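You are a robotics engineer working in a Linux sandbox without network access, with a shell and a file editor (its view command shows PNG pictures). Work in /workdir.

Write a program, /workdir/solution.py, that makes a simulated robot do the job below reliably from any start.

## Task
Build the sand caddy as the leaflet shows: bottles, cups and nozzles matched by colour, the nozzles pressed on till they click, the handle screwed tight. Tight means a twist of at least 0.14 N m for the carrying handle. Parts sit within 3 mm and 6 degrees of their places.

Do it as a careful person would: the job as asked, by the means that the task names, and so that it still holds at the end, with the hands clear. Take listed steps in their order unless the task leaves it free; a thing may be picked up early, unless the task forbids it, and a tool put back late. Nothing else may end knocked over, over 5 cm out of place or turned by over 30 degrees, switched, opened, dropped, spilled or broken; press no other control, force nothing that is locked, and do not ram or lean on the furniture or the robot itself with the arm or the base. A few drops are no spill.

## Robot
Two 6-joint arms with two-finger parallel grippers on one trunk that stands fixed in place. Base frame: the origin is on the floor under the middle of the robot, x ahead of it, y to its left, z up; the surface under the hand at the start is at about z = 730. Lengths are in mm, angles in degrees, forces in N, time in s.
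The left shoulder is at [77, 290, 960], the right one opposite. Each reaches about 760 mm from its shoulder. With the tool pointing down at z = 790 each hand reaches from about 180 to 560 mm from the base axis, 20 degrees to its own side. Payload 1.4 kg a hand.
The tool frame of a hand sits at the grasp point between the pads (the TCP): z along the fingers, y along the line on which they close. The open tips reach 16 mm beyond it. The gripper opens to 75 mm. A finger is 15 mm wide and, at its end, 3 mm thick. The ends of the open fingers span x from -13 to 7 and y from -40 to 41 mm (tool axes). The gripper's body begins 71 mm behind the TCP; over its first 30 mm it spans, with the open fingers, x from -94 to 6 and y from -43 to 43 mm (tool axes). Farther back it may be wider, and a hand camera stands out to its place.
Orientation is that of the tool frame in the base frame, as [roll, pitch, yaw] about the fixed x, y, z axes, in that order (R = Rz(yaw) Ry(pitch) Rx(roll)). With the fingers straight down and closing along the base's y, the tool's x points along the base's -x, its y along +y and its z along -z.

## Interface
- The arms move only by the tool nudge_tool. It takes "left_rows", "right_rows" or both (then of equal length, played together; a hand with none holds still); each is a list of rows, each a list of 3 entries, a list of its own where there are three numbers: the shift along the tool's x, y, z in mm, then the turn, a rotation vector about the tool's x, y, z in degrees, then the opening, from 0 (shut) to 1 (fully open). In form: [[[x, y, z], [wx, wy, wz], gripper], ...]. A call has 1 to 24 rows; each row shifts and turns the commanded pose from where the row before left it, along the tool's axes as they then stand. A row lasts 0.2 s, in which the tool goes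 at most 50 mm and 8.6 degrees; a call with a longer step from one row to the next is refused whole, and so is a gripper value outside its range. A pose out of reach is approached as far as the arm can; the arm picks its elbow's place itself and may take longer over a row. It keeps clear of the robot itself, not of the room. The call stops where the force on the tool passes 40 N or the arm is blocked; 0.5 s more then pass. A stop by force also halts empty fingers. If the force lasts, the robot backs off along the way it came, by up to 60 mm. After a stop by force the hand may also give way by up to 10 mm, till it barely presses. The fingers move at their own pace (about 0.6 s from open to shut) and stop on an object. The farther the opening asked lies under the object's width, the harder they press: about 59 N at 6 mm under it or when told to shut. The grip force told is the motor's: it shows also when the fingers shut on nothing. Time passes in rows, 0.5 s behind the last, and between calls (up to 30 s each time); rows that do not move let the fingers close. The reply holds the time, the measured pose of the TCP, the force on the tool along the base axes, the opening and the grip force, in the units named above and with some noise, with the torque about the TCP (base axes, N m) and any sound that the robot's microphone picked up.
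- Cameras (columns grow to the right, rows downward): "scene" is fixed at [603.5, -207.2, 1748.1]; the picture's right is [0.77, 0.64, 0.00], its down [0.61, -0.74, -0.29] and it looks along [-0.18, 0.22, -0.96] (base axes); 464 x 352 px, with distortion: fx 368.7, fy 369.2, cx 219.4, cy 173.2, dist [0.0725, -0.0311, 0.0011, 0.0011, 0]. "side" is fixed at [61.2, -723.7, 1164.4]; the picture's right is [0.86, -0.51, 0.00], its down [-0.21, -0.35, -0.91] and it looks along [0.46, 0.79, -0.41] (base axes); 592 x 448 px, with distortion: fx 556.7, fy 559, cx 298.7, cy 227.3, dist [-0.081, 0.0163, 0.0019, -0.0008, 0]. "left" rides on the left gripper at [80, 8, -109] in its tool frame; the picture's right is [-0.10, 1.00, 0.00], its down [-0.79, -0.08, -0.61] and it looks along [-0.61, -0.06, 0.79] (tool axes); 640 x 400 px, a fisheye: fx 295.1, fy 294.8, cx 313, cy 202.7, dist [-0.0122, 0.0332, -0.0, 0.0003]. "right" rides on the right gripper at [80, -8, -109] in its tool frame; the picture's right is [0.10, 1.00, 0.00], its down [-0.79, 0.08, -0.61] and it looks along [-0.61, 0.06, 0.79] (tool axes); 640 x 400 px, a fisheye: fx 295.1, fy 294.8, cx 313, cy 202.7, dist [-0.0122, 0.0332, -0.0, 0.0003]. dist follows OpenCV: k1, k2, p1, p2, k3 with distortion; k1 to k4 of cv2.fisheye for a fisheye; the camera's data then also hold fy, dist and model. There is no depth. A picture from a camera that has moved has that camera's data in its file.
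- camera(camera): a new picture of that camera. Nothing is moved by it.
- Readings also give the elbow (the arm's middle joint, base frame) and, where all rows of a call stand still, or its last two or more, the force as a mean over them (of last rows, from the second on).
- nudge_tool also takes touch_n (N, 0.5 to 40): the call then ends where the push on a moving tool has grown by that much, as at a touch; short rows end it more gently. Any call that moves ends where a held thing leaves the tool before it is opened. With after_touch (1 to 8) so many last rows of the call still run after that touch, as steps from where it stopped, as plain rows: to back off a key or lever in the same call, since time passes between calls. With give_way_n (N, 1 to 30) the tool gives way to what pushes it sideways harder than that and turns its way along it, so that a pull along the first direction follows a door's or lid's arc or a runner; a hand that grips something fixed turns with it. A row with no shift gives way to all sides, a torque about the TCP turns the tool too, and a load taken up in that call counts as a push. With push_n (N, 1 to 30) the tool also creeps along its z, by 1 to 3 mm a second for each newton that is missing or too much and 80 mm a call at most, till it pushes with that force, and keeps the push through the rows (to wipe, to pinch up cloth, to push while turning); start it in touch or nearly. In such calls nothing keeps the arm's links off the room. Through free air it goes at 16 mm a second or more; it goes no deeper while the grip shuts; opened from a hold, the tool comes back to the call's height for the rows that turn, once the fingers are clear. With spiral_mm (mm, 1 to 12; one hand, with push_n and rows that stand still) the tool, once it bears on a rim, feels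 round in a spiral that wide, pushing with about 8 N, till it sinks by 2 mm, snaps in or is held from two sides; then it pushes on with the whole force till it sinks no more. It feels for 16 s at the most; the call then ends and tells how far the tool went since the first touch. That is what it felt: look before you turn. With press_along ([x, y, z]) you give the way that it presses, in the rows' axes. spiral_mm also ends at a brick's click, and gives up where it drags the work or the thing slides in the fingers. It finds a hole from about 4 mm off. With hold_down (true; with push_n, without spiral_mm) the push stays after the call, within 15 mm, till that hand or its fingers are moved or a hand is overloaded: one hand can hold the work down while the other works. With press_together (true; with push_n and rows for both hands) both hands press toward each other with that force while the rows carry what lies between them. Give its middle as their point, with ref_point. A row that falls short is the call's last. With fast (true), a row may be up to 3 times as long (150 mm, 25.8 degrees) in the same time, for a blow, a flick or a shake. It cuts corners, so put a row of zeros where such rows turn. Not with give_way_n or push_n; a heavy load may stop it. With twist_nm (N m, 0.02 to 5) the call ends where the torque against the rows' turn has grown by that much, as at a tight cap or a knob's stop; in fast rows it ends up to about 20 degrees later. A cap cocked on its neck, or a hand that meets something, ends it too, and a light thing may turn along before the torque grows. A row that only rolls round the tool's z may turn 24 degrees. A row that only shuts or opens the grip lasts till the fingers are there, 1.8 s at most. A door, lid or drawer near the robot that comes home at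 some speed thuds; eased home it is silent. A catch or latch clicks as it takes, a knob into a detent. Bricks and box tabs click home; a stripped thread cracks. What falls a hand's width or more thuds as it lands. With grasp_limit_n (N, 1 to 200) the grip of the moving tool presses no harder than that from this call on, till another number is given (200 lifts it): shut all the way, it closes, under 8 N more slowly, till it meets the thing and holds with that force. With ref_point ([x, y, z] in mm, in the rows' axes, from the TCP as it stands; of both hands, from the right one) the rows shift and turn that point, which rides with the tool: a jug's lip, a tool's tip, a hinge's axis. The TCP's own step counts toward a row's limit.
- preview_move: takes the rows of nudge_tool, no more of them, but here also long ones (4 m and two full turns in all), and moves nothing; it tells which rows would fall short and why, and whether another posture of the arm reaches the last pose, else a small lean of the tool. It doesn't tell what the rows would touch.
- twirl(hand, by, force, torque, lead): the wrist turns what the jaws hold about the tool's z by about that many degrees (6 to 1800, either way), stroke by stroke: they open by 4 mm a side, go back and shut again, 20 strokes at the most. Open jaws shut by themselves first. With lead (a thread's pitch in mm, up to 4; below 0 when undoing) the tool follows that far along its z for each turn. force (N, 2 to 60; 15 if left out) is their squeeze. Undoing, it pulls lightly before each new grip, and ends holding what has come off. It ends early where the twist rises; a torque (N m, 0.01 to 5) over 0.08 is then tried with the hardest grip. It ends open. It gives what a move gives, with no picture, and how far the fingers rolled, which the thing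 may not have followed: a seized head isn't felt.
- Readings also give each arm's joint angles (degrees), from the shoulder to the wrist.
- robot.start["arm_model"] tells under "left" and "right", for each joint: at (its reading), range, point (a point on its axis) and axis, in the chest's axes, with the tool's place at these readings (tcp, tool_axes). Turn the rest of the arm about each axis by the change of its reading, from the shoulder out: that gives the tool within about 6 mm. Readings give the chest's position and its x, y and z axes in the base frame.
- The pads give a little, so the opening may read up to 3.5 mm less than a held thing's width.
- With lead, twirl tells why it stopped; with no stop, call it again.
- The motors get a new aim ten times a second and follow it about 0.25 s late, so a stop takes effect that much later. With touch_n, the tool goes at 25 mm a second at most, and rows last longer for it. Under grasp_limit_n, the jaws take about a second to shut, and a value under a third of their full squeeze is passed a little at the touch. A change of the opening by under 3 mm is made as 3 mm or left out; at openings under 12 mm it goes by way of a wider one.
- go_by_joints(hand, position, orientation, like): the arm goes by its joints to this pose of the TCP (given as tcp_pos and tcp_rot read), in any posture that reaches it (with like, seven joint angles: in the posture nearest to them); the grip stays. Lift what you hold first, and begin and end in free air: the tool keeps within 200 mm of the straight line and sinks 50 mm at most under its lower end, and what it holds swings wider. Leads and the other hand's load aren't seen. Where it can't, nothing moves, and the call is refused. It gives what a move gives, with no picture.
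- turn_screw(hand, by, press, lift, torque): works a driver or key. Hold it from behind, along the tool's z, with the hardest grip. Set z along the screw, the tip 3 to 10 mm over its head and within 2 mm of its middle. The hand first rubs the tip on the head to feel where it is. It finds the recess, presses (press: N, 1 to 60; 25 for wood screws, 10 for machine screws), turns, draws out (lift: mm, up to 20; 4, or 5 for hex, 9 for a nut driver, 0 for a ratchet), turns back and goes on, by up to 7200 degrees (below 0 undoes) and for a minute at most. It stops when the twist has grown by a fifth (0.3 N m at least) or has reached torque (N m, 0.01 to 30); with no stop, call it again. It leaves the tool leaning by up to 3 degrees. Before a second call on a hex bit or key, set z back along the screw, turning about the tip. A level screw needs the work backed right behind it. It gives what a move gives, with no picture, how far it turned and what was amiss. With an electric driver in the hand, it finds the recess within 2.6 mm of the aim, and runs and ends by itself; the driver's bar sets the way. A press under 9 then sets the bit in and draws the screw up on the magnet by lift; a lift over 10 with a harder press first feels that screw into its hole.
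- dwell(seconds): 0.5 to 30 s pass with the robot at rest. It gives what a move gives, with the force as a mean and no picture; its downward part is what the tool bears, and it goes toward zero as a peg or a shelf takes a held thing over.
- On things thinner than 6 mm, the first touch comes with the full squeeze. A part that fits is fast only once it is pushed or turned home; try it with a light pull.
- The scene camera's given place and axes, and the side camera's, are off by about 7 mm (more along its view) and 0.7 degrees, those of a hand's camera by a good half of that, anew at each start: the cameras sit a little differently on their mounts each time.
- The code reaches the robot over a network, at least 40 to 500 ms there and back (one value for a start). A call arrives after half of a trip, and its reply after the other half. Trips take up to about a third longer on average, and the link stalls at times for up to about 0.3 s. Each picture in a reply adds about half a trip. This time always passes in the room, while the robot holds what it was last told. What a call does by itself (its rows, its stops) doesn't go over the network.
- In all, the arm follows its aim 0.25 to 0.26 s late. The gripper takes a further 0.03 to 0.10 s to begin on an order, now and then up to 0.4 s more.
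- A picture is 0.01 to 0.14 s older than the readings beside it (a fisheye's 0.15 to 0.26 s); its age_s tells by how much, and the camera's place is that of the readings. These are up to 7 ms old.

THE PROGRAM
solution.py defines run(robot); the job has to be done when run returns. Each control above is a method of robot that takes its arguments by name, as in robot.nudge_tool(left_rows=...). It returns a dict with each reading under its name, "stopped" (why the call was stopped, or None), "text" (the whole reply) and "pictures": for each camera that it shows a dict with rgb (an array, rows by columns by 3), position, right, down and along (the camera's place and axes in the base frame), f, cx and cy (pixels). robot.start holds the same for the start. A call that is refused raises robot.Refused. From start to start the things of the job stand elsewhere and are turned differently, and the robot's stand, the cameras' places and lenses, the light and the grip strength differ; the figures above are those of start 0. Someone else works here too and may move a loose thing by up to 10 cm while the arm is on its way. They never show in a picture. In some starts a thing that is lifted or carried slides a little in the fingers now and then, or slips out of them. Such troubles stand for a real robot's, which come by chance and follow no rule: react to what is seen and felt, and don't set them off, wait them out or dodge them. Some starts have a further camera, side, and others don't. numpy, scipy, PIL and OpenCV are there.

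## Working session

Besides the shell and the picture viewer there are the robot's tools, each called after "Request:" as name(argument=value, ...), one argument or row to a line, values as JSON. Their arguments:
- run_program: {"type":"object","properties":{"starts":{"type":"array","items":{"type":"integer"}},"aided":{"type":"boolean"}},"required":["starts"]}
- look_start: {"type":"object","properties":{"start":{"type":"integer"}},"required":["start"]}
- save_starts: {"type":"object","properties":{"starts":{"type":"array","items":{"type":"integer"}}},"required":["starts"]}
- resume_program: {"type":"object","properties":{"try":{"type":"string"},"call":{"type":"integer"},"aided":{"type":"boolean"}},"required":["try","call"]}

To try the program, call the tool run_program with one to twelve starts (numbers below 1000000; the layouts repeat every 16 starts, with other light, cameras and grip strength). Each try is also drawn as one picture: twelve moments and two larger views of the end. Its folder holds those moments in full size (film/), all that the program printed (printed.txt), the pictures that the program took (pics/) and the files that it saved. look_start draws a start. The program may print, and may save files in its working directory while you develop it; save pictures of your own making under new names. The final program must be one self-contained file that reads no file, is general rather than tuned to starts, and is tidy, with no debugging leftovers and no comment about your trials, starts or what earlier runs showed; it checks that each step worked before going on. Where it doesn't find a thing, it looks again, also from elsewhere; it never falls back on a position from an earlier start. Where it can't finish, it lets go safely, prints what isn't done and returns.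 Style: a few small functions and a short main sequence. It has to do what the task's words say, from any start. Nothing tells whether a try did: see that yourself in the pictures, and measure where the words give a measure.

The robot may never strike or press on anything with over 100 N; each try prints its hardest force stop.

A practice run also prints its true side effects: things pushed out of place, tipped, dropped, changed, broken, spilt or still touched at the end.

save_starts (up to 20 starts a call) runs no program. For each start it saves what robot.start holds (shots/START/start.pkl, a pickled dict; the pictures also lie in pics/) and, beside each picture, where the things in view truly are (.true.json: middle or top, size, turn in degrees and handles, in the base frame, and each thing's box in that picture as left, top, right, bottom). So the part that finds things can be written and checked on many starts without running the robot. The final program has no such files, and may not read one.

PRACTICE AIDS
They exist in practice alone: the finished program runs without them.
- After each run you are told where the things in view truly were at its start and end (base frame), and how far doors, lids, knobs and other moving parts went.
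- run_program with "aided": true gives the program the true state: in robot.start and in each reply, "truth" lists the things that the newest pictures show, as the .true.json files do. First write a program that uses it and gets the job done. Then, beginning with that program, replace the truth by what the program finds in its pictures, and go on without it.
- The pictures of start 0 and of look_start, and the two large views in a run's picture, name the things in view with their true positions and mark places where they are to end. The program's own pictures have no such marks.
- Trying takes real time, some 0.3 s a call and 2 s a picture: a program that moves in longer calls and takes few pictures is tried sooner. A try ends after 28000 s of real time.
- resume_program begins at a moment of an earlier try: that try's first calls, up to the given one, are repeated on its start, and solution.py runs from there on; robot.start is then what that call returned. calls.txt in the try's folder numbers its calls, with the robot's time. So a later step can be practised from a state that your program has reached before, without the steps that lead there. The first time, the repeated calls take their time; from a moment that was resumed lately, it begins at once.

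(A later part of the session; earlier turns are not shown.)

View /workdir/pics/m.png

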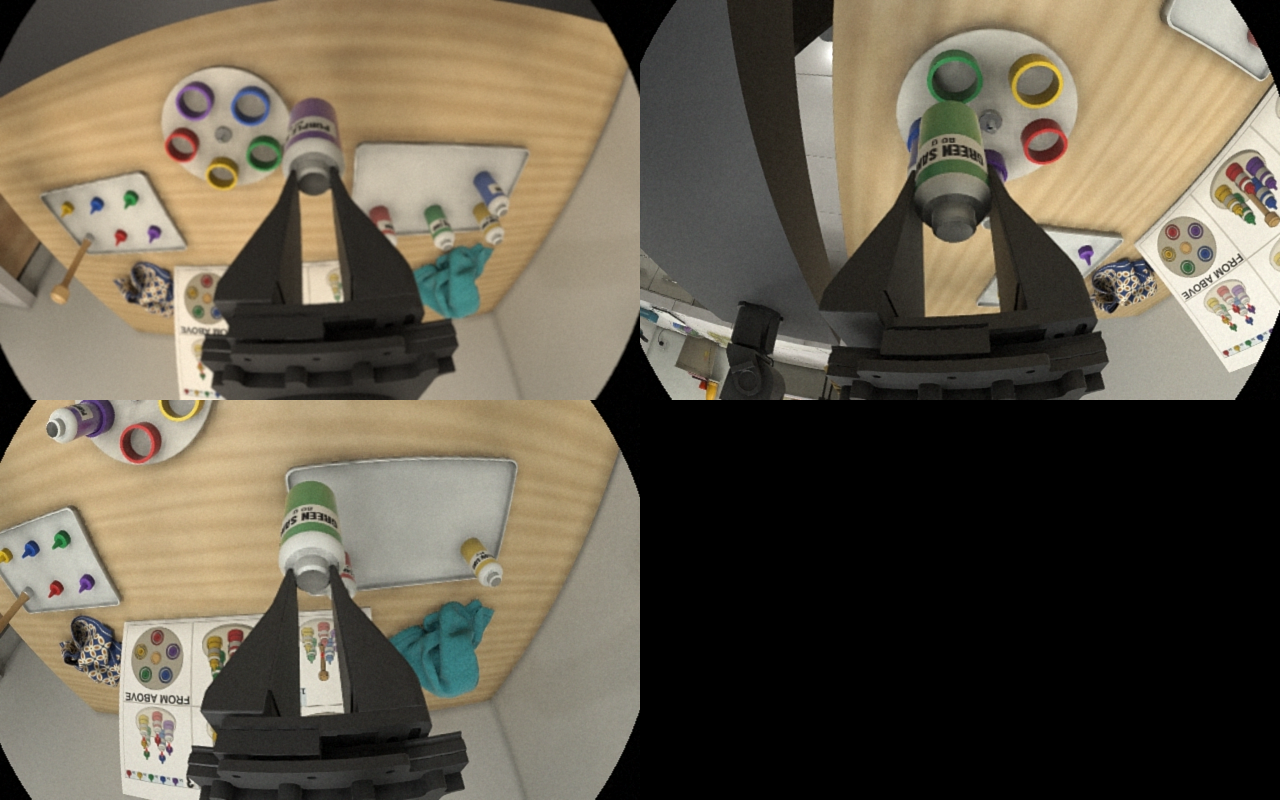

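```bash
cd /workdir && wc -l src/*.py && cat src/c_arm.py
```

```text
  208 src/a_geometry.py
  224 src/b_vision.py
  222 src/c_arm.py
  189 src/d_scene.py
  199 src/e_handling.py
  303 src/f_task.py
 1345 total
# ---------------------------------------------------------------- the arms

JOINTS = [0, 1, 3, 4, 5, 6]
FRICTION = np.array([0.27, 0.8, 0.65, 0.5, 0.45, 0.38])  # how far a moving joint trails its command
STIFFNESS = np.radians([80, 80, 80, 11, 11, 11])  # N m for a degree of trailing
PLAY = np.array([0.15, 0, 0, 0, 0.08, 0.08])  # how far a link trails its motor
# an arm's unknown errors: its base's pose, its joints' zeros, its sag, its hand's pose, and the hand's passing error
BASE, ZEROS, SAG, HAND, PASSING = slice(0, 6), slice(6, 12), slice(12, 15), slice(15, 21), slice(21, 27)
ERROR_SPREAD = np.array([15, 15, 4, 0.6, 0.8, 3, 0.1, 0.8, 0.8, 3, 2, 1.5, 0.3, 0.2, 0.3,
                         0.7, 0.5, 0.7, 0.2, 0.25, 0.2, 0.4, 0.5, 0.4, 0.1, 0.1, 0.1])
GIVE = 0.15  # mm that the hand gives, unread, for a newton
ELBOW_BEND = 38  # the least bend at which the elbow still steers well
STAND_FRONT, STAND_TOP, BASE_RADIUS = 168, 900, 70  # the hand has to stay before or above the robot's stand, off its base
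TRAYS_FRONT, TRAYS_TOP = 345, TABLE + 19  # and, but for its fingers, before or above the trays
# the hand's rails, motor, camera and camera boom
HAND_BULK = np.vstack([block((-94, -75, -95), (8, 75, -62)), block((-90, -45, -240), (0, 45, -95), 25),
                       block((62, -26, -128), (98, 26, -92)), block((0, -10, -130), (62, 10, -110))])


class Arm:
    """One arm: its kinematics, its calibration against the pictures, and its moves."""

    def __init__(self, robot, side, things):
        self.robot, self.side, self.things = robot, side, things
        start, model = robot.start, robot.start["arm_model"][side]
        chest = pose(Rotation.from_matrix(np.transpose(start["chest axes"])).as_matrix(), start["chest position"])
        self.zero, self.limits = np.array(model["at"])[JOINTS], np.array(model["range"])[JOINTS]
        self.points = apply(chest, model["point"])[JOINTS]
        self.axes = np.array(model["axis"])[JOINTS] @ chest[:3, :3].T
        self.axes /= norm(self.axes, axis=1, keepdims=True)
        self.home = chest @ pose(Rotation.from_matrix(np.transpose(model["tool_axes"])).as_matrix(), model["tcp"])
        self.base = self.points[0]
        self.errors, self.doubt = np.zeros(len(ERROR_SPREAD)), np.diag(ERROR_SPREAD ** 2)
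        self.motors = self.links = self.zero
        self.trim, self.clicked, self.other, self.views_taken = np.zeros(6), False, None, 0
        self.read(start)
        self.command, self.grip = self.motors, 1.0
        camera = start["pictures"][side]
        axes = Rotation.from_matrix(np.transpose([camera["right"], camera["down"], camera["along"]])).as_matrix()
        self.mount = inv(self.chain(self.motors)[0]) @ pose(axes, camera["position"])

    def chain(self, angles):
        """The tool's pose at these joint angles, with each joint's axis and point."""
        link, axes, points = np.eye(4), [], []
        for axis, point, angle in zip(self.axes, self.points, angles - self.zero):
            axes.append(link[:3, :3] @ axis)
            points.append(apply(link, point))
            turn = pose(axis * angle)
            turn[:3, 3] = point - turn[:3, :3] @ point
            link = link @ turn
        return link @ self.home, np.array(axes), np.array(points)

    def jacobian(self, angles):
        """The tool's shift (mm) and turn for a radian of each joint."""
        tool, axes, points = self.chain(angles)
        return np.vstack([np.cross(axes, tool[:3, 3] - points).T, axes.T])

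    def true(self, links, errors=None):
        """Where the hand truly is when its links are at these angles."""
        errors = self.errors if errors is None else errors
        upper, fore, wrist = np.radians(np.cumsum(links[1:4]))
        sag = np.r_[0, errors[SAG] * [np.sin(upper), np.sin(fore), np.sin(wrist)], 0, 0]
        stand = pose(errors[BASE][3:], self.base + errors[BASE][:3]) @ pose(at=-self.base)
        return stand @ self.chain(links + errors[ZEROS] + sag)[0] @ step(errors[HAND] + errors[PASSING])

    @property
    def pose(self):
        return self.true(self.links)

    @property
    def load(self):
        return next((thing for thing in self.things if thing.carrier is self), None)

    def grips(self, thing):
        return abs(self.opening - thing.width) < 5

    def solve(self, goal, near=None, model=None):
        """The joint angles that put the hand at a pose, or None."""
        angles, weights = self.links if near is None else near, np.array([1, 1, 1, 200, 200, 200])
        for _ in range(30):
            tool = (model or self.true)(angles)
            miss = np.r_[goal[:3, 3] - tool[:3, 3], np.radians(change(goal @ inv(tool))[3:])] * weights
            if np.abs(miss).max() < 0.02:
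                return angles
            slopes = self.jacobian(angles) * weights[:, None]
            turn = np.degrees(np.linalg.solve(slopes.T @ slopes + 20 * np.eye(6), slopes.T @ miss))
            angles = np.clip(angles + turn * min(1, 25 / np.abs(turn).max()), *(self.limits + [2, -2]).T)
        return None

    def reaches(self, goal):
        angles = self.solve(goal)
        if angles is None or angles[2] < ELBOW_BEND:
            return False
        (x, _, z), read = apply(goal, HAND_BULK).T, apply(self.chain(angles)[0], HAND_BULK)
        off_stand = (read[:, 0] > STAND_FRONT) | (read[:, 2] > STAND_TOP)
        off_base = norm((read - self.base)[:, :2], axis=1) > BASE_RADIUS
        return (off_stand & off_base & (z > np.where(x > TRAYS_FRONT, TRAYS_TOP, TABLE + 4))).all()

    def may_go(self, *goals):
        """Ask the robot whether it would go through some poses."""
        tools = [self.chain(angles)[0] for angles in (self.command, *map(self.solve, goals))]
        rows = [change(inv(here) @ there).tolist() for here, there in zip(tools, tools[1:])]
        reply = self.robot.preview_move(**{f"{self.side}_rows": [[row[:3], row[3:], self.grip] for row in rows]})
        return "fall short" not in reply["text"]

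    def read(self, reply):
        side = self.side
        tool = pose(Rotation.from_euler("xyz", reply[f"{side}_tcp_rot"], degrees=True).as_matrix(), reply[f"{side}_tcp_pos"])
        rounded = np.array(reply[f"{side}_joint angles"])[JOINTS]
        exact = self.solve(tool, rounded, lambda angles: self.chain(angles)[0])
        self.motors = rounded if exact is None else exact
        self.links = np.clip(self.links, self.motors - PLAY, self.motors + PLAY)
        self.opening, self.squeeze = reply[f"{side}_opening"], reply[f"{side}_grasp_force"]
        self.force, self.torque = np.array(reply[f"{side}_wrist_force"]), np.array(reply[f"{side}_torque"])
        self.clicked |= "snap" in reply["text"] or "click" in reply["text"]

    def send(self, commands, rest=2, **options):
        """Play joint commands, one a row, and then rest for some rows. Tells whether they ran without a stop."""
        tools, rows = [self.chain(angles)[0] for angles in [self.command, *commands]], []
        for here, there in zip(tools, tools[1:]):
            whole = change(inv(here) @ there)
            count = int(max(norm(whole[:3]) / 48, norm(whole[3:]) / 8.4)) + 1
            for index in range(count):
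                row = change(inv(between(here, there, index / count)) @ between(here, there, (index + 1) / count))
                rows.append([row[:3].tolist(), row[3:].tolist(), self.grip])
        rows += [[[0, 0, 0], [0, 0, 0], self.grip]] * rest
        for first in range(0, len(rows), 24):
            reply = self.robot.nudge_tool(**{f"{self.side}_rows": rows[first:first + 24]}, **options)
            self.read(reply)
            stopped = reply["stopped"] or "out of reach" in reply["text"]
            if stopped:
                self.anchor()
                break
        else:
            self.command = commands[-1] if commands else self.command
        if self.load and not self.grips(self.load):
            raise Failure(f"the {self.load.name} has slipped out of the fingers")
        return not stopped

    def anchor(self):
        """Command the pose that the arm is in: that takes all push out of it, and makes its command known."""
        tool, self.command = self.chain(self.motors)[0], self.motors
        angles = Rotation.from_matrix(tool[:3, :3]).as_euler("xyz", degrees=True)
        with suppress(self.robot.Refused):
            self.read(self.robot.go_by_joints(hand=self.side, position=tool[:3, 3].tolist(), orientation=angles.tolist()))

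    def follow(self, path, rest=2, **options):
        """Take the hand through true poses, one a row, each joint led by as much as its friction holds it back."""
        links, commands = self.links, []
        lead = np.clip(self.command - links - self.trim, -1.5 * FRICTION - PLAY, 1.5 * FRICTION + PLAY)
        for goal in path:
            ahead = self.solve(goal, links)
            if ahead is None:
                raise Failure(f"the {self.side} hand can't reach {goal[:3, 3].round()}")
            lead = lead + (np.sign(ahead - links) * (FRICTION + PLAY) - lead) * (1 - np.exp(-np.abs(ahead - links) / 0.7))
            self.trim = self.trim * np.exp(-norm(ahead - links) / 25)
            commands.append(ahead + lead + self.trim)
            links = ahead
        return self.send(commands, rest, **options)

    def lead_for(self, force, point):
        """How far the command must lead the joints to press with a force at a point (in the tool's frame)."""
        here = apply(self.pose, point)
        slopes = np.array([apply(self.true(self.links + 0.1 * unit), point) - here for unit in np.eye(6)]) / np.radians(0.1)
        return slopes @ force / 1000 / STIFFNESS

    def glide(self, *goals, pace=30, rest=2, **options):
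        """Move in straight lines through true poses, at so many mm a row."""
        path = [self.pose]
        for goal in goals:
            start, whole = path[-1], change(inv(path[-1]) @ goal)
            count = int(max(norm(whole[:3]) / pace, norm(whole[3:]) / 6.5)) + 1
            path += [between(start, goal, (index + 1) / count) for index in range(count)]
        return self.follow(path[1:], rest, **options)

    def settle(self, goal, point=(0, 0, 0), within=1.5):
        """Correct till a point (in the tool's frame) is that near to where the goal pose has it, trimming joints that hang."""
        for _ in range(4):
            if norm((apply(self.pose, point) - apply(goal, point)) * [1, 1, 0.6]) > within:
                before = self.solve(goal) - self.links
                self.glide(goal, pace=12, rest=1)
                miss = self.solve(goal) - self.links
                self.trim = self.trim + np.clip(0.5 * miss, -0.4, 0.4) * (miss * before > 0.6 * before ** 2)

    def set_opening(self, width, **options):
        self.grip = float(np.clip(width / 75, 0, 1))
        self.send([], rest=2, **options)

    def picture(self):
        """A picture from the hand's camera, once the arm has come to rest."""
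        for _ in range(5):
            before = self.pose
            self.send([], rest=1)
            if norm(change(inv(before) @ self.pose)) < 1:
                break
        picture = Picture(self.robot.camera(camera=self.side)["pictures"][self.side])
        picture.hide_gripper(inv(self.mount), self.opening)
        return picture

    def bearing(self, point):
        return np.degrees(np.arctan2(point[1] - self.base[1], point[0] - self.base[0]))

    def within_reach(self, goal):
        """The pose, moved toward the arm's base, up, or away from the base as far as it has to be."""
        inward = (self.base - goal[:3, 3]) * [1, 1, 0]
        for distance in range(0, 200, 8):
            for way in (inward / norm(inward), UP, -inward / norm(inward)):
                if self.reaches(shifted(goal, way * distance)):
                    return shifted(goal, way * distance)
        raise Failure(f"the {self.side} hand can't get near {goal[:3, 3].round()}")

    def calibrate_mount(self):
        for attempt in range(3):
            picture = Picture((self.robot.camera(camera=self.side) if attempt else self.robot.start)["pictures"][self.side])
            mount, match = find_mount(picture, self.mount, self.opening)
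            if match > 0.6:
                self.mount = mount
                return
            self.glide(shifted(self.pose, (-15, 0, 15)))
        raise Failure(f"the {self.side} camera doesn't show its fingers")
```

```bash
cd /workdir && cat src/e_handling.py src/f_task.py
```

```text
# ---------------------------------------------------------------- moving among the things

BLADE = np.linspace(FINGER, np.roll(FINGER, 1, axis=0), 4).reshape(-1, 3)
GRIP_HEIGHT = {"bottle": 58, "nozzle": 21, "handle": 146}  # where the grasp point goes, above a standing thing's bottom
PINCHED = {"bottle": 54, "nozzle": 6, "handle": 143}  # where along its axis the pads take it
LIFT = {"bottle": (90, 85), "nozzle": (40, 45), "handle": (25, 105)}  # the room needed above where it stood and its seat
RIGHTING = {"bottle": 14, "nozzle": 38, "handle": 0}  # a lean from which it falls back onto its bottom
VIEWS = np.array([(540, 310), (330, 330), (520, 130), (330, 130), (430, 360), (430, 220)])  # points on an arm's side
SLACK = 18  # how much wider than a thing the fingers open
SIDE_ROOM = 190  # how far the hand may go out beyond the outermost part


def clearance(arm, tool, opening, ignored=None):
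    """How far the hand at a pose, with its load, stays from the other things."""
    blade = BLADE + [0, opening / 2, 0]
    points = [HAND_BULK, blade, blade * [1, -1, 1]]
    if arm.load:
        half = 0.8 * arm.load.radius
        points.append(apply(arm.load.place, block((-half, -half, 0), (half, half, arm.load.height))))
    points, least = apply(tool, np.vstack(points)), np.inf
    for thing in arm.things:
        if thing.place is not None and thing.carrier is not arm and thing is not ignored:
            local = apply(inv(thing.pose), points)
            gaps = np.c_[norm(local[:, :2], axis=1) - thing.radius, np.maximum(local[:, 2] - thing.height, -local[:, 2])]
            least = min(least, (norm(np.maximum(gaps, 0), axis=1) + np.minimum(gaps.max(1), 0)).min())
    return least


def cross_over(arm, goal, floor):
    """Go up, across and down to a pose, as low as the things on the way allow, but not under the floor."""
    start, first = arm.pose, None
    with suppress(Failure):
        for height in max(start[2, 3], goal[2, 3], floor) + np.arange(0, 260, 15):
            first, last = (arm.solve(arm.within_reach(shifted(end, UP * (height - end[2, 3])))) for end in (start, goal))
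            gaps = [clearance(arm, arm.true(angles), arm.opening) for angles in np.linspace(first, last, 25)]
            if min(gaps) >= min(20, gaps[0] - 2, gaps[-1] - 2) > 5:
                break
    if first is None:
        first, last = arm.links, arm.solve(arm.within_reach(goal))
    count = int(max(norm((arm.true(last) - arm.true(first))[:3, 3]) / 26, np.abs(last - first).max() / 4.5)) + 1
    eased = (1 - np.cos(np.linspace(0, np.pi, count + 1))) / 2
    if not arm.glide(*[arm.true(first + (last - first) * part) for part in eased], goal, pace=44):
        raise Failure(f"the {arm.side} hand was stopped on its way")


def park(arm):
    berth = pointing(0, 10, (300, 1.1 * arm.base[1], TABLE + 240))
    if norm(change(inv(berth) @ arm.pose)) > 30:
        cross_over(arm, berth, TABLE + 240)


def travel(arm, goal, floor=TABLE):
    """Go to a pose, with the other arm out of the way."""
    park(arm.other)
    cross_over(arm, goal, floor)


def view(arm, point, height, tilt=15, turn=0):
    """A hand pose at a height above the table from which the camera looks at a point just beyond the fingertips."""
    tool = pointing(arm.bearing(point) + turn, tilt, (*point[:2], TABLE + height))
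    return arm.within_reach(shifted(tool, tool[:3, 0] * [1, 1, 0] * 0.35 * height))


def search(arm, *wanted):
    """Look over the table from one place after another, the arm's own side first, till some things are found."""
    for looker in (arm, arm.other, arm, arm.other):
        for _ in VIEWS:
            point = VIEWS[looker.views_taken % len(VIEWS)] * [1, np.sign(looker.base[1])]
            looker.views_taken += 1
            travel(looker, view(looker, point, 225, 5, -looker.bearing(point)), TABLE + 225)
            found = survey(looker, wanted)
            wanted = [thing for thing in wanted if thing not in found]
            if not wanted:
                return
        for thing in wanted:
            thing.upset = True
    raise Failure(f"the {wanted[0].name} is nowhere to be seen")


def clearest(arm, options, thing, rise, ignored=None):
    """Of (cost, pose) options for handling a thing, the best one to come down to: clear of others and within reach."""
    side = np.sign(arm.base[1])
    wall = max([330, *(side * other.middle[1] for other in arm.things if other.place is not None)]) + SIDE_ROOM

    def worth(option):
        cost, tool = option
        gaps = [clearance(arm, shifted(tool, UP * up), thing.width + SLACK, ignored) for up in (0, 25, 50)]
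        return min(18, wall - (side * apply(tool, HAND_BULK)[:, 1]).max(), *gaps) - cost

    for _, tool in sorted(options, key=worth, reverse=True):
        way_down = [shifted(tool, UP * up) for up in (rise, rise / 2, 0)]
        if all(map(arm.reaches, way_down)) and arm.may_go(*way_down):
            return tool
    raise Failure(f"the {arm.side} hand finds no way to reach with the {thing.name}")


def standing_grasps(arm, thing):
    """Grasps with their costs, which are high where the thing could not be put on its seat that way."""
    def placeable(tilt):
        over = thing.seat + UP * GRIP_HEIGHT[thing.kind]
        above = pose((0, 0, arm.bearing(over)))[:3, :3] @ (8, 0, LIFT[thing.kind][1])  # with some reach to spare
        tools = (pointing(arm.bearing(over) + turn, tilt, over) for turn in (0, 60, -60, 100, -100))
        return any(arm.reaches(tool) and arm.reaches(shifted(tool, above)) for tool in tools)

    point = apply(thing.pose, UP * GRIP_HEIGHT[thing.kind])
    costs = {tilt: 0.3 * abs(tilt - 12) + (0 if placeable(tilt) else 20) for tilt in (-28, -20, -12, -5, 3, 12, 18, 24, 30, 36)}
    return [(cost + 0.05 * abs(turn), pointing(arm.bearing(point) + turn, tilt, point))
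            for tilt, cost in costs.items() for turn in range(-80, 81, 20)]


def lying_grasps(thing):
    """Grasps across a lying thing with their costs, which are low where the hand has little to turn to stand it up."""
    point, (x, y, _) = apply(thing.pose, UP * PINCHED[thing.kind]), thing.pose[:3, 2]
    options = []
    for heading, way in ((np.degrees(np.arctan2(y, x)), -1), (np.degrees(np.arctan2(-y, -x)), 1)):
        for tilt in range(-32, 45, 4):
            for askew in (0, 15, -15, 30, -30):
                tool = pointing(heading + askew, tilt, point) @ pose(at=(0, 0, thing.radius - 21))
                options.append((0.2 * (44 - way * tilt + abs(askew)), tool))
    return options


def grip(arm, thing, grasp):
    """Go to a grasp and shut the fingers, which centres the thing between them. Tells whether they hold it."""
    arm.glide(grasp, pace=10)
    arm.settle(grasp, within=1.4)
    arm.set_opening(0)
    if not arm.grips(thing):
        arm.set_opening(thing.width + SLACK)
        return False
    seen, pinched = inv(arm.pose) @ thing.pose, UP * PINCHED[thing.kind]
    pitch = np.degrees(np.arctan2(seen[0, 2], seen[2, 2]))
    thing.carrier, thing.place = arm, pose((0, pitch, 0), apply(seen, pinched) * [1, 0, 1]) @ pose(at=-pinched)
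    return True


def let_go(arm, thing, place, carrier=None):
    thing.carrier, thing.place = carrier, place
    arm.set_opening(thing.width + SLACK)
    arm.glide(arm.within_reach(shifted(arm.pose, UP * (thing.height - GRIP_HEIGHT[thing.kind] + 36))))


def pick_up(arm, thing):
    """Look at a thing from near by and, if it is where it was, pick it up. Tells whether the hand has it."""
    planned, fallen = thing.pose, lies(thing.pose)
    options = lying_grasps(thing) if fallen else standing_grasps(arm, thing)
    grasp = clearest(arm, options, thing, 50 if fallen else LIFT[thing.kind][0], thing)
    arm.grip = (thing.width + SLACK) / 75
    travel(arm, shifted(grasp, UP * (thing.height - GRIP_HEIGHT[thing.kind] + 32)))
    if thing not in survey(arm, [thing]):
        thing.place = None
        return False
    ends = UP * [[0], [thing.height]]
    if norm(apply(thing.pose, ends) - apply(planned, ends), axis=1).max() > 12:
        return False
    moved = apply(thing.pose, UP * PINCHED[thing.kind]) - apply(planned, UP * PINCHED[thing.kind])
    if not grip(arm, thing, shifted(grasp, moved)):
        thing.place, thing.upset = None, True
        return False
    arm.glide(shifted(arm.pose, UP * 25), pace=10, rest=0)
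    return True


def set_down(arm, thing):
    """Put the held thing on the bare table: standing if the hand can turn that far, else lying handy for that."""
    righting, lying = RIGHTING[thing.kind], thing.lying
    points = [np.array([x, np.sign(arm.base[1]) * y]) for x in (260, 295) for y in range(190, 400, 60)]
    options = [(0.2 * abs(lean), thing.resting(point, lean, arm.bearing(point) + turn, TABLE) @ inv(thing.place))
               for lean in {0, righting / 2, -righting / 2, righting, -righting, lying, -lying}
               for turn in (80, -80, 45, -45, 0) for point in points]
    tool = clearest(arm, options, thing, 50)
    travel(arm, shifted(tool, UP * 30), TABLE + 110)
    arm.glide(shifted(tool, -2 * UP), pace=4)
    where = tool @ thing.place
    let_go(arm, thing, where if lies(where) else thing.resting(thing.middle, floor=TABLE))


def nearer(arm, thing):
    """The arm, or the other one if that is clearly nearer to a thing."""
    return arm.other if norm(thing.middle - arm.base) > norm(thing.middle - arm.other.base) + 60 else arm


def take(arm, thing):
    """Get a thing upright into the hand that is nearer to it. Returns that arm."""
    for _ in range(10):
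        if thing.place is None:
            search(arm, thing)
        arm = nearer(arm, thing)
        if pick_up(arm, thing):
            if not lies(thing.pose):
                return arm
            set_down(arm, thing)
    raise Failure(f"the {thing.name} could not be taken")


def holding(thing, at, heading):
    """The hand pose that has the held thing upright with its bottom at a point."""
    hand = inv(thing.place)
    return pose((0, 0, heading - heading_of(hand)), at) @ hand


# ---------------------------------------------------------------- the job

WORK_X = 312  # where both arms reach all of the foot
UPRIGHT_WRIST = 10.4  # the tilt that puts the wrist right above the grasp point
CREEP = 0.5  # how far the hand creeps ahead as it bears down
TIGHT = 0.17  # N m over the twist of the freely turning handle


def find_foot(arm, foot):
    """Place the foot, looking from one place after another."""
    known = [] if foot.place is None else [foot.place[:2, 3]]
    for point in (*known, (470, 0), (330, 0), (470, 140), (470, -140)):
        travel(arm, view(arm, point, 230, 10), TABLE + 230)
        picture = arm.picture()
        for guess in (*(guess_foot(arm, picture, height) for height in (24, 50, 92)), foot.place):
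            if guess is not None and Sighting(arm, picture, {foot: FOOT_ROUGH}, FAR, guess).accept():
                return
    raise Failure("the foot is nowhere to be seen")


def calibrate(arm, foot):
    """Learn the arm's errors from views of the foot, which also gives both arms one frame."""
    known = foot.place
    find_foot(arm, foot)
    if norm((foot.place - known)[:3, 3]) < 60 and abs(change(known @ inv(foot.place))[5]) < 10:
        stand = pose(at=-arm.base) @ known @ inv(foot.place) @ pose(at=arm.base)
        arm.errors[BASE] = change(stand @ step(arm.errors[BASE]))
        foot.put(known)
    for height, tilt, turn in ((130, 15, 35), (90, 30, 0), (130, 15, -35), (200, 5, 0)):
        travel(arm, view(arm, foot.place[:3, 3], height, tilt, turn))
        if not look(arm, {foot: STILL}, FAR):
            find_foot(arm, foot)


def astray(arm, foot):
    """Whether the foot is off its berth and still bare: loaded, it can't be taken by its collar."""
    return norm(foot.place[:3, 3] - foot.berth) > 20 and all(thing.carrier is not foot for thing in arm.things)


def drag(arm, foot):
    """Slide the gripped foot toward its berth, as far as the hand can go and keeps hold of it, and let it go.

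    The foot is too heavy to carry, so the hand only takes some weight off it, and pulls harder as long as it sticks.
    """
    foot.put(foot.pose, arm)
    grasp, start, pull, come = arm.pose, foot.pose[:3, 3], 6, np.zeros(3)
    whole = (foot.berth - start) * [1, 1, 0]
    with suppress(Failure):
        while (whole - come) @ whole > 4 * norm(whole) and pull < 18:
            way = (whole - come) / norm(whole - come)
            ahead = shifted(grasp, come + way * min(20, norm(whole - come)))
            if not (arm.reaches(ahead) and arm.may_go(ahead)):
                break
            lead = arm.lead_for(pull * way + 8 * UP, (0, 0, 12))
            if not arm.send([arm.solve(between(arm.pose, ahead, part)) + lead for part in (0.5, 1)], rest=1):
                break
            before, come = come, (foot.pose[:3, 3] - start) * [1, 1, 0]
            pull += (come - before) @ way < 6
    arm.anchor()
    foot.put(pose((0, 0, heading_of(foot.pose)), (*foot.pose[:2, 3], TABLE)))
    if arm.grips(foot):
        arm.set_opening(foot.width + 14)


def draw_near(arm, foot):
    """Take the foot by the collar of its stud and bring it to its berth, where both arms can work on it."""
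    for _ in range(6):
        if not astray(arm, foot):
            return
        middle = foot.place[:3, 3]
        collar, back = middle + UP * (COLLAR_TOP - 1), pose(at=(0, 0, -12))
        options = [(0.2 * abs(tilt - 15) + 0.1 * abs(turn), pointing(arm.bearing(middle) + turn, tilt, collar) @ back)
                   for tilt in range(-20, 45, 5) for turn in (0, 35, -35, 70, -70)]
        grasp = clearest(arm, options, foot, 30, foot)
        arm.grip = (foot.width + 14) / 75
        travel(arm, shifted(grasp, UP * 30))
        if look(arm, {foot: FOOT_RESTING}):
            grasp = shifted(grasp, foot.place[:3, 3] - middle)
            arm.settle(shifted(grasp, UP * 22))
            arm.glide(grasp, pace=6)
            arm.settle(grasp)
            arm.set_opening(0)
            drag(arm, foot)
            arm.glide(arm.within_reach(shifted(arm.pose, UP * 60)))
        find_foot(arm, foot)
    raise Failure("the foot could not be drawn near")


def set_up(left, right, foot):
    """Calibrate both arms and bring the foot within their reach."""
    for arm in (right, left):
        arm.anchor()
        arm.calibrate_mount()
        park(arm)
    find_foot(left, foot)
    near = min(left, right, key=lambda arm: norm(arm.base - foot.place[:3, 3]))
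    calibrate(near, foot)
    foot.berth = np.array([WORK_X, np.clip(0.55 * foot.place[1, 3], -55, 55), TABLE])  # clear of both trays
    for _ in range(4):
        draw_near(near, foot)
        known = foot.place
        calibrate(near.other, foot)
        find_foot(near, foot)
        if norm((foot.place - known)[:3, 3]) < 12:
            return
    raise Failure("the arms don't agree where the foot is")


def sees_both(arm, thing, foot):
    """Place the held thing, which may have slid in the fingers, and what it goes on by one picture."""
    picture, below = arm.picture(), {thing.base: SEATED, foot: FOOT_RESTING}
    sighting = Sighting(arm, picture, {thing: HELD, **below})
    if sighting.score < SEEN[thing.kind][1] + 0.3:
        pinched = pose(at=UP * PINCHED[thing.kind])
        slides = [(0, 0, 0), *np.diag([8, 8, 12]), *np.diag([-8, -8, -12])]
        guesses = [thing.place @ pinched @ pose((0, pitch, 0), (x, 0, z)) @ inv(pinched) for x, z, pitch in slides]
        slid = max((Sighting(arm, picture, {thing: SLID, **below}, FAR, guess) for guess in guesses), key=lambda fit: fit.support)
        sighting = slid if slid.support > 1.3 * sighting.support else sighting
    return sighting.sees(thing.base) and sighting.accept()


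def offer(arm, thing, foot):
    """Carry the held thing to just above its seat, checking both on the way. Returns the hand's heading."""
    for _ in range(3):
        options = [(0.05 * abs(turn), holding(thing, thing.seat, arm.bearing(thing.seat) + turn)) for turn in range(-100, 101, 20)]
        heading = heading_of(clearest(arm, options, thing, LIFT[thing.kind][1], thing.base))
        for height in (LIFT[thing.kind][1], thing.entry + 16):
            travel(arm, holding(thing, thing.seat + UP * height, heading))
            if not sees_both(arm, thing, foot):
                break
        else:
            return heading
        find_foot(arm, foot)
        if astray(arm, foot):
            raise Failure("the foot has been moved")
    raise Failure(f"the {thing.name} could not be brought to its place")


def lower(arm, thing, heading, aim):
    """Lower the held thing onto a point and let it bear there lightly. Returns how far below the point it has sunk."""
    bottom = thing.place[:3, 3]
    arm.glide(holding(thing, aim + UP * 5, heading), pace=5, rest=1)
    arm.settle(holding(thing, aim + UP * 4, heading), bottom, 1.2)
    arm.glide(holding(thing, aim - UP, heading), pace=2, rest=0)
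    arm.send([arm.command + arm.lead_for(-UP * force, bottom) for force in (2.5, 5)])
    return aim[2] - thing.pose[2, 3] - GIVE * arm.force[2]


def enter(arm, thing, foot):
    """Set the held thing into its seat. A touch on the rim tells what the camera can't: how far away the thing is."""
    for spread in (1.3, 2.3, 0.8, 1.8):
        heading = offer(arm, thing, foot)
        axes, rim = pose((0, 0, heading))[:3, :3], thing.seat + UP * thing.entry
        sunk = lower(arm, thing, heading, rim + axes @ (0, 5, 0))
        sight = (thing.pose - arm.pose @ arm.mount)[:3, 3]
        if abs(sunk) < 5:
            thing.put(shifted(thing.pose, sight * sunk / sight[2]), arm)
            for x, y in spread * np.array([(0, 0), (0, 0), (-1, 0), (0, -1), (0, 1), (1, 0)]):
                if lower(arm, thing, heading, rim + axes @ (x - CREEP, y, 0)) > thing.entry / 6:
                    return heading
        arm.glide(shifted(arm.pose, UP * 15))
    raise Failure(f"the {thing.name} doesn't go in")


def slide_in(arm, thing, foot, short=0):
    """Enter the held thing and slide it down till it is at most so far short of its seat."""
    heading = enter(arm, thing, foot)
    arm.glide(holding(thing, thing.seat + UP * (short - 3), heading), pace=4)
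    if (thing.pose[:3, 3] - thing.seat)[2] > short + 3:
        arm.glide(holding(thing, thing.seat + UP * (thing.entry + 12), heading), pace=4)
        raise Failure(f"the {thing.name} doesn't slide down")


def leave(arm, thing, foot):
    """Let go of a part that is on, and see that it sits in its place."""
    let_go(arm, thing, thing.home, thing.base)
    for turn in (None, 25, -25):
        if turn:
            travel(arm, view(arm, thing.seat, thing.seat[2] - TABLE + thing.height + 45, 20, turn))
        sighting = Sighting(arm, arm.picture(), {thing: SEATED, foot: FOOT_RESTING})
        sighting.accept()
        if sighting.score > 0.8 * SEEN[thing.kind][1]:
            return
    thing.put(None)
    raise Failure(f"the {thing.name} isn't in its place")


def seat_bottle(arm, bottle, foot):
    slide_in(arm, bottle, foot)
    leave(arm, bottle, foot)


def press(arm, nozzle, heading):
    """Press the held nozzle down, harder and harder, and ease off. Tells whether it clicked."""
    arm.clicked = False
    for force in (10, 16, 21, 26, 30, 34):
        if not arm.clicked:
            arm.send([arm.links + arm.lead_for(-UP * force, nozzle.place[:3, 3])], rest=3)
    arm.glide(holding(nozzle, nozzle.seat, heading), pace=2)
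    return arm.clicked


def press_nozzle(arm, nozzle, foot):
    """Without a click the nozzle is taken higher up, lest the fingertips bear on the bottle, and pressed again."""
    heading = enter(arm, nozzle, foot)
    for _ in range(4):
        if press(arm, nozzle, heading):
            break
        nozzle.carrier, nozzle.place = nozzle.base, shifted(nozzle.home, UP * 2)
        arm.set_opening(nozzle.width + 7)
        if not grip(arm, nozzle, pose(arm.pose[:3, :3], apply(nozzle.pose, UP * (GRIP_HEIGHT["nozzle"] + 1)))):
            break
    leave(arm, nozzle, foot)
    if not arm.clicked:
        raise Failure(f"the {nozzle.name} doesn't click")


def swing(arm, point, turn):
    """Turn the hand about the vertical through a point, to a heading so far from the arm's bearing."""
    bearing = arm.bearing(point)
    now = (heading_of(arm.pose) - bearing + 180) % 360 - 180
    turns = np.linspace(now, turn, int(abs(turn - now) / 7.6) + 2)[1:]
    if not arm.follow([pointing(bearing + angle, UPRIGHT_WRIST, point) for angle in turns]):
        raise Failure("the hand was stopped in a stroke")
    return pointing(bearing + turn, UPRIGHT_WRIST, point)


def tighten(arm, handle):
    """Turn the handle, stroke by stroke, till its twist has risen. The grip is light enough to slip then."""
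    knob, twists = apply(handle.pose, UP * (GRIP_HEIGHT["handle"] - 3)), []
    for squeeze in [23] * 7 + [27] * 3:
        arm.set_opening(handle.width + SLACK)
        arm.settle(swing(arm, knob, 90))
        arm.set_opening(0, grasp_limit_n=squeeze)
        arm.send([], rest=3)
        for turn in (45, 0, -45, -90):
            swing(arm, knob - 2 * UP, turn)
            twists.append(arm.torque[2])
            if twists[-1] - np.median(twists) > TIGHT and arm.grips(handle):
                swing(arm, knob - 2 * UP, turn - 8)
                return True
    return False


def screw_handle(arm, handle, foot):
    slide_in(arm, handle, foot, THREAD)
    handle.carrier, handle.place = foot, shifted(handle.home, UP * THREAD / 2)
    tight = tighten(arm, handle)
    leave(arm, handle, foot)
    if not tight:
        raise Failure("the handle doesn't get tight")


def free_hand(arm):
    """Set down what the hand holds, and park it. If that is gone, it and its neighbours may have fallen over."""
    thing = arm.load
    with suppress(Failure):
        if thing and arm.grips(thing):
            set_down(arm, thing)
    if arm.load and not arm.grips(thing):
        thing.put(None)
        for part in arm.things:
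            part.upset = True
    with suppress(Failure):
        park(arm)


def put_on(arm, thing, foot):
    """Take a part and fix it in its place, beginning again after a mishap."""
    fix = {"bottle": seat_bottle, "nozzle": press_nozzle, "handle": screw_handle}[thing.kind]
    for _ in range(6):
        try:
            if thing.carrier is None:
                draw_near(nearer(arm, foot), foot)
            return fix(thing.carrier or take(arm, thing), thing, foot)
        except (Failure, arm.robot.Refused) as trouble:
            if thing.carrier is thing.base:
                raise
            print(f"Trying again: {trouble}")
            free_hand(thing.carrier or arm)
    raise Failure(f"the {thing.name} could not be put on")


def run(robot):
    foot, bottles, nozzles, handle = make_parts()
    parts = [*bottles, *nozzles, handle]
    left, right = (Arm(robot, side, [foot, *parts]) for side in ("left", "right"))
    left.other, right.other = right, left
    try:
        set_up(left, right, foot)
        search(right, *nozzles, handle)
        search(left, *bottles)
        for part in parts:
            put_on(left if part in bottles else right, part, foot)
        print("The sand caddy is built.")
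    except (Failure, robot.Refused) as trouble:
        missing = [part.name for part in parts if part.carrier is not part.base]
        print(f"Stopped: {trouble}. Not put on: {', '.join(missing) or 'nothing'}.")
    for arm in (left, right):
        with suppress(robot.Refused):
            free_hand(arm)
```

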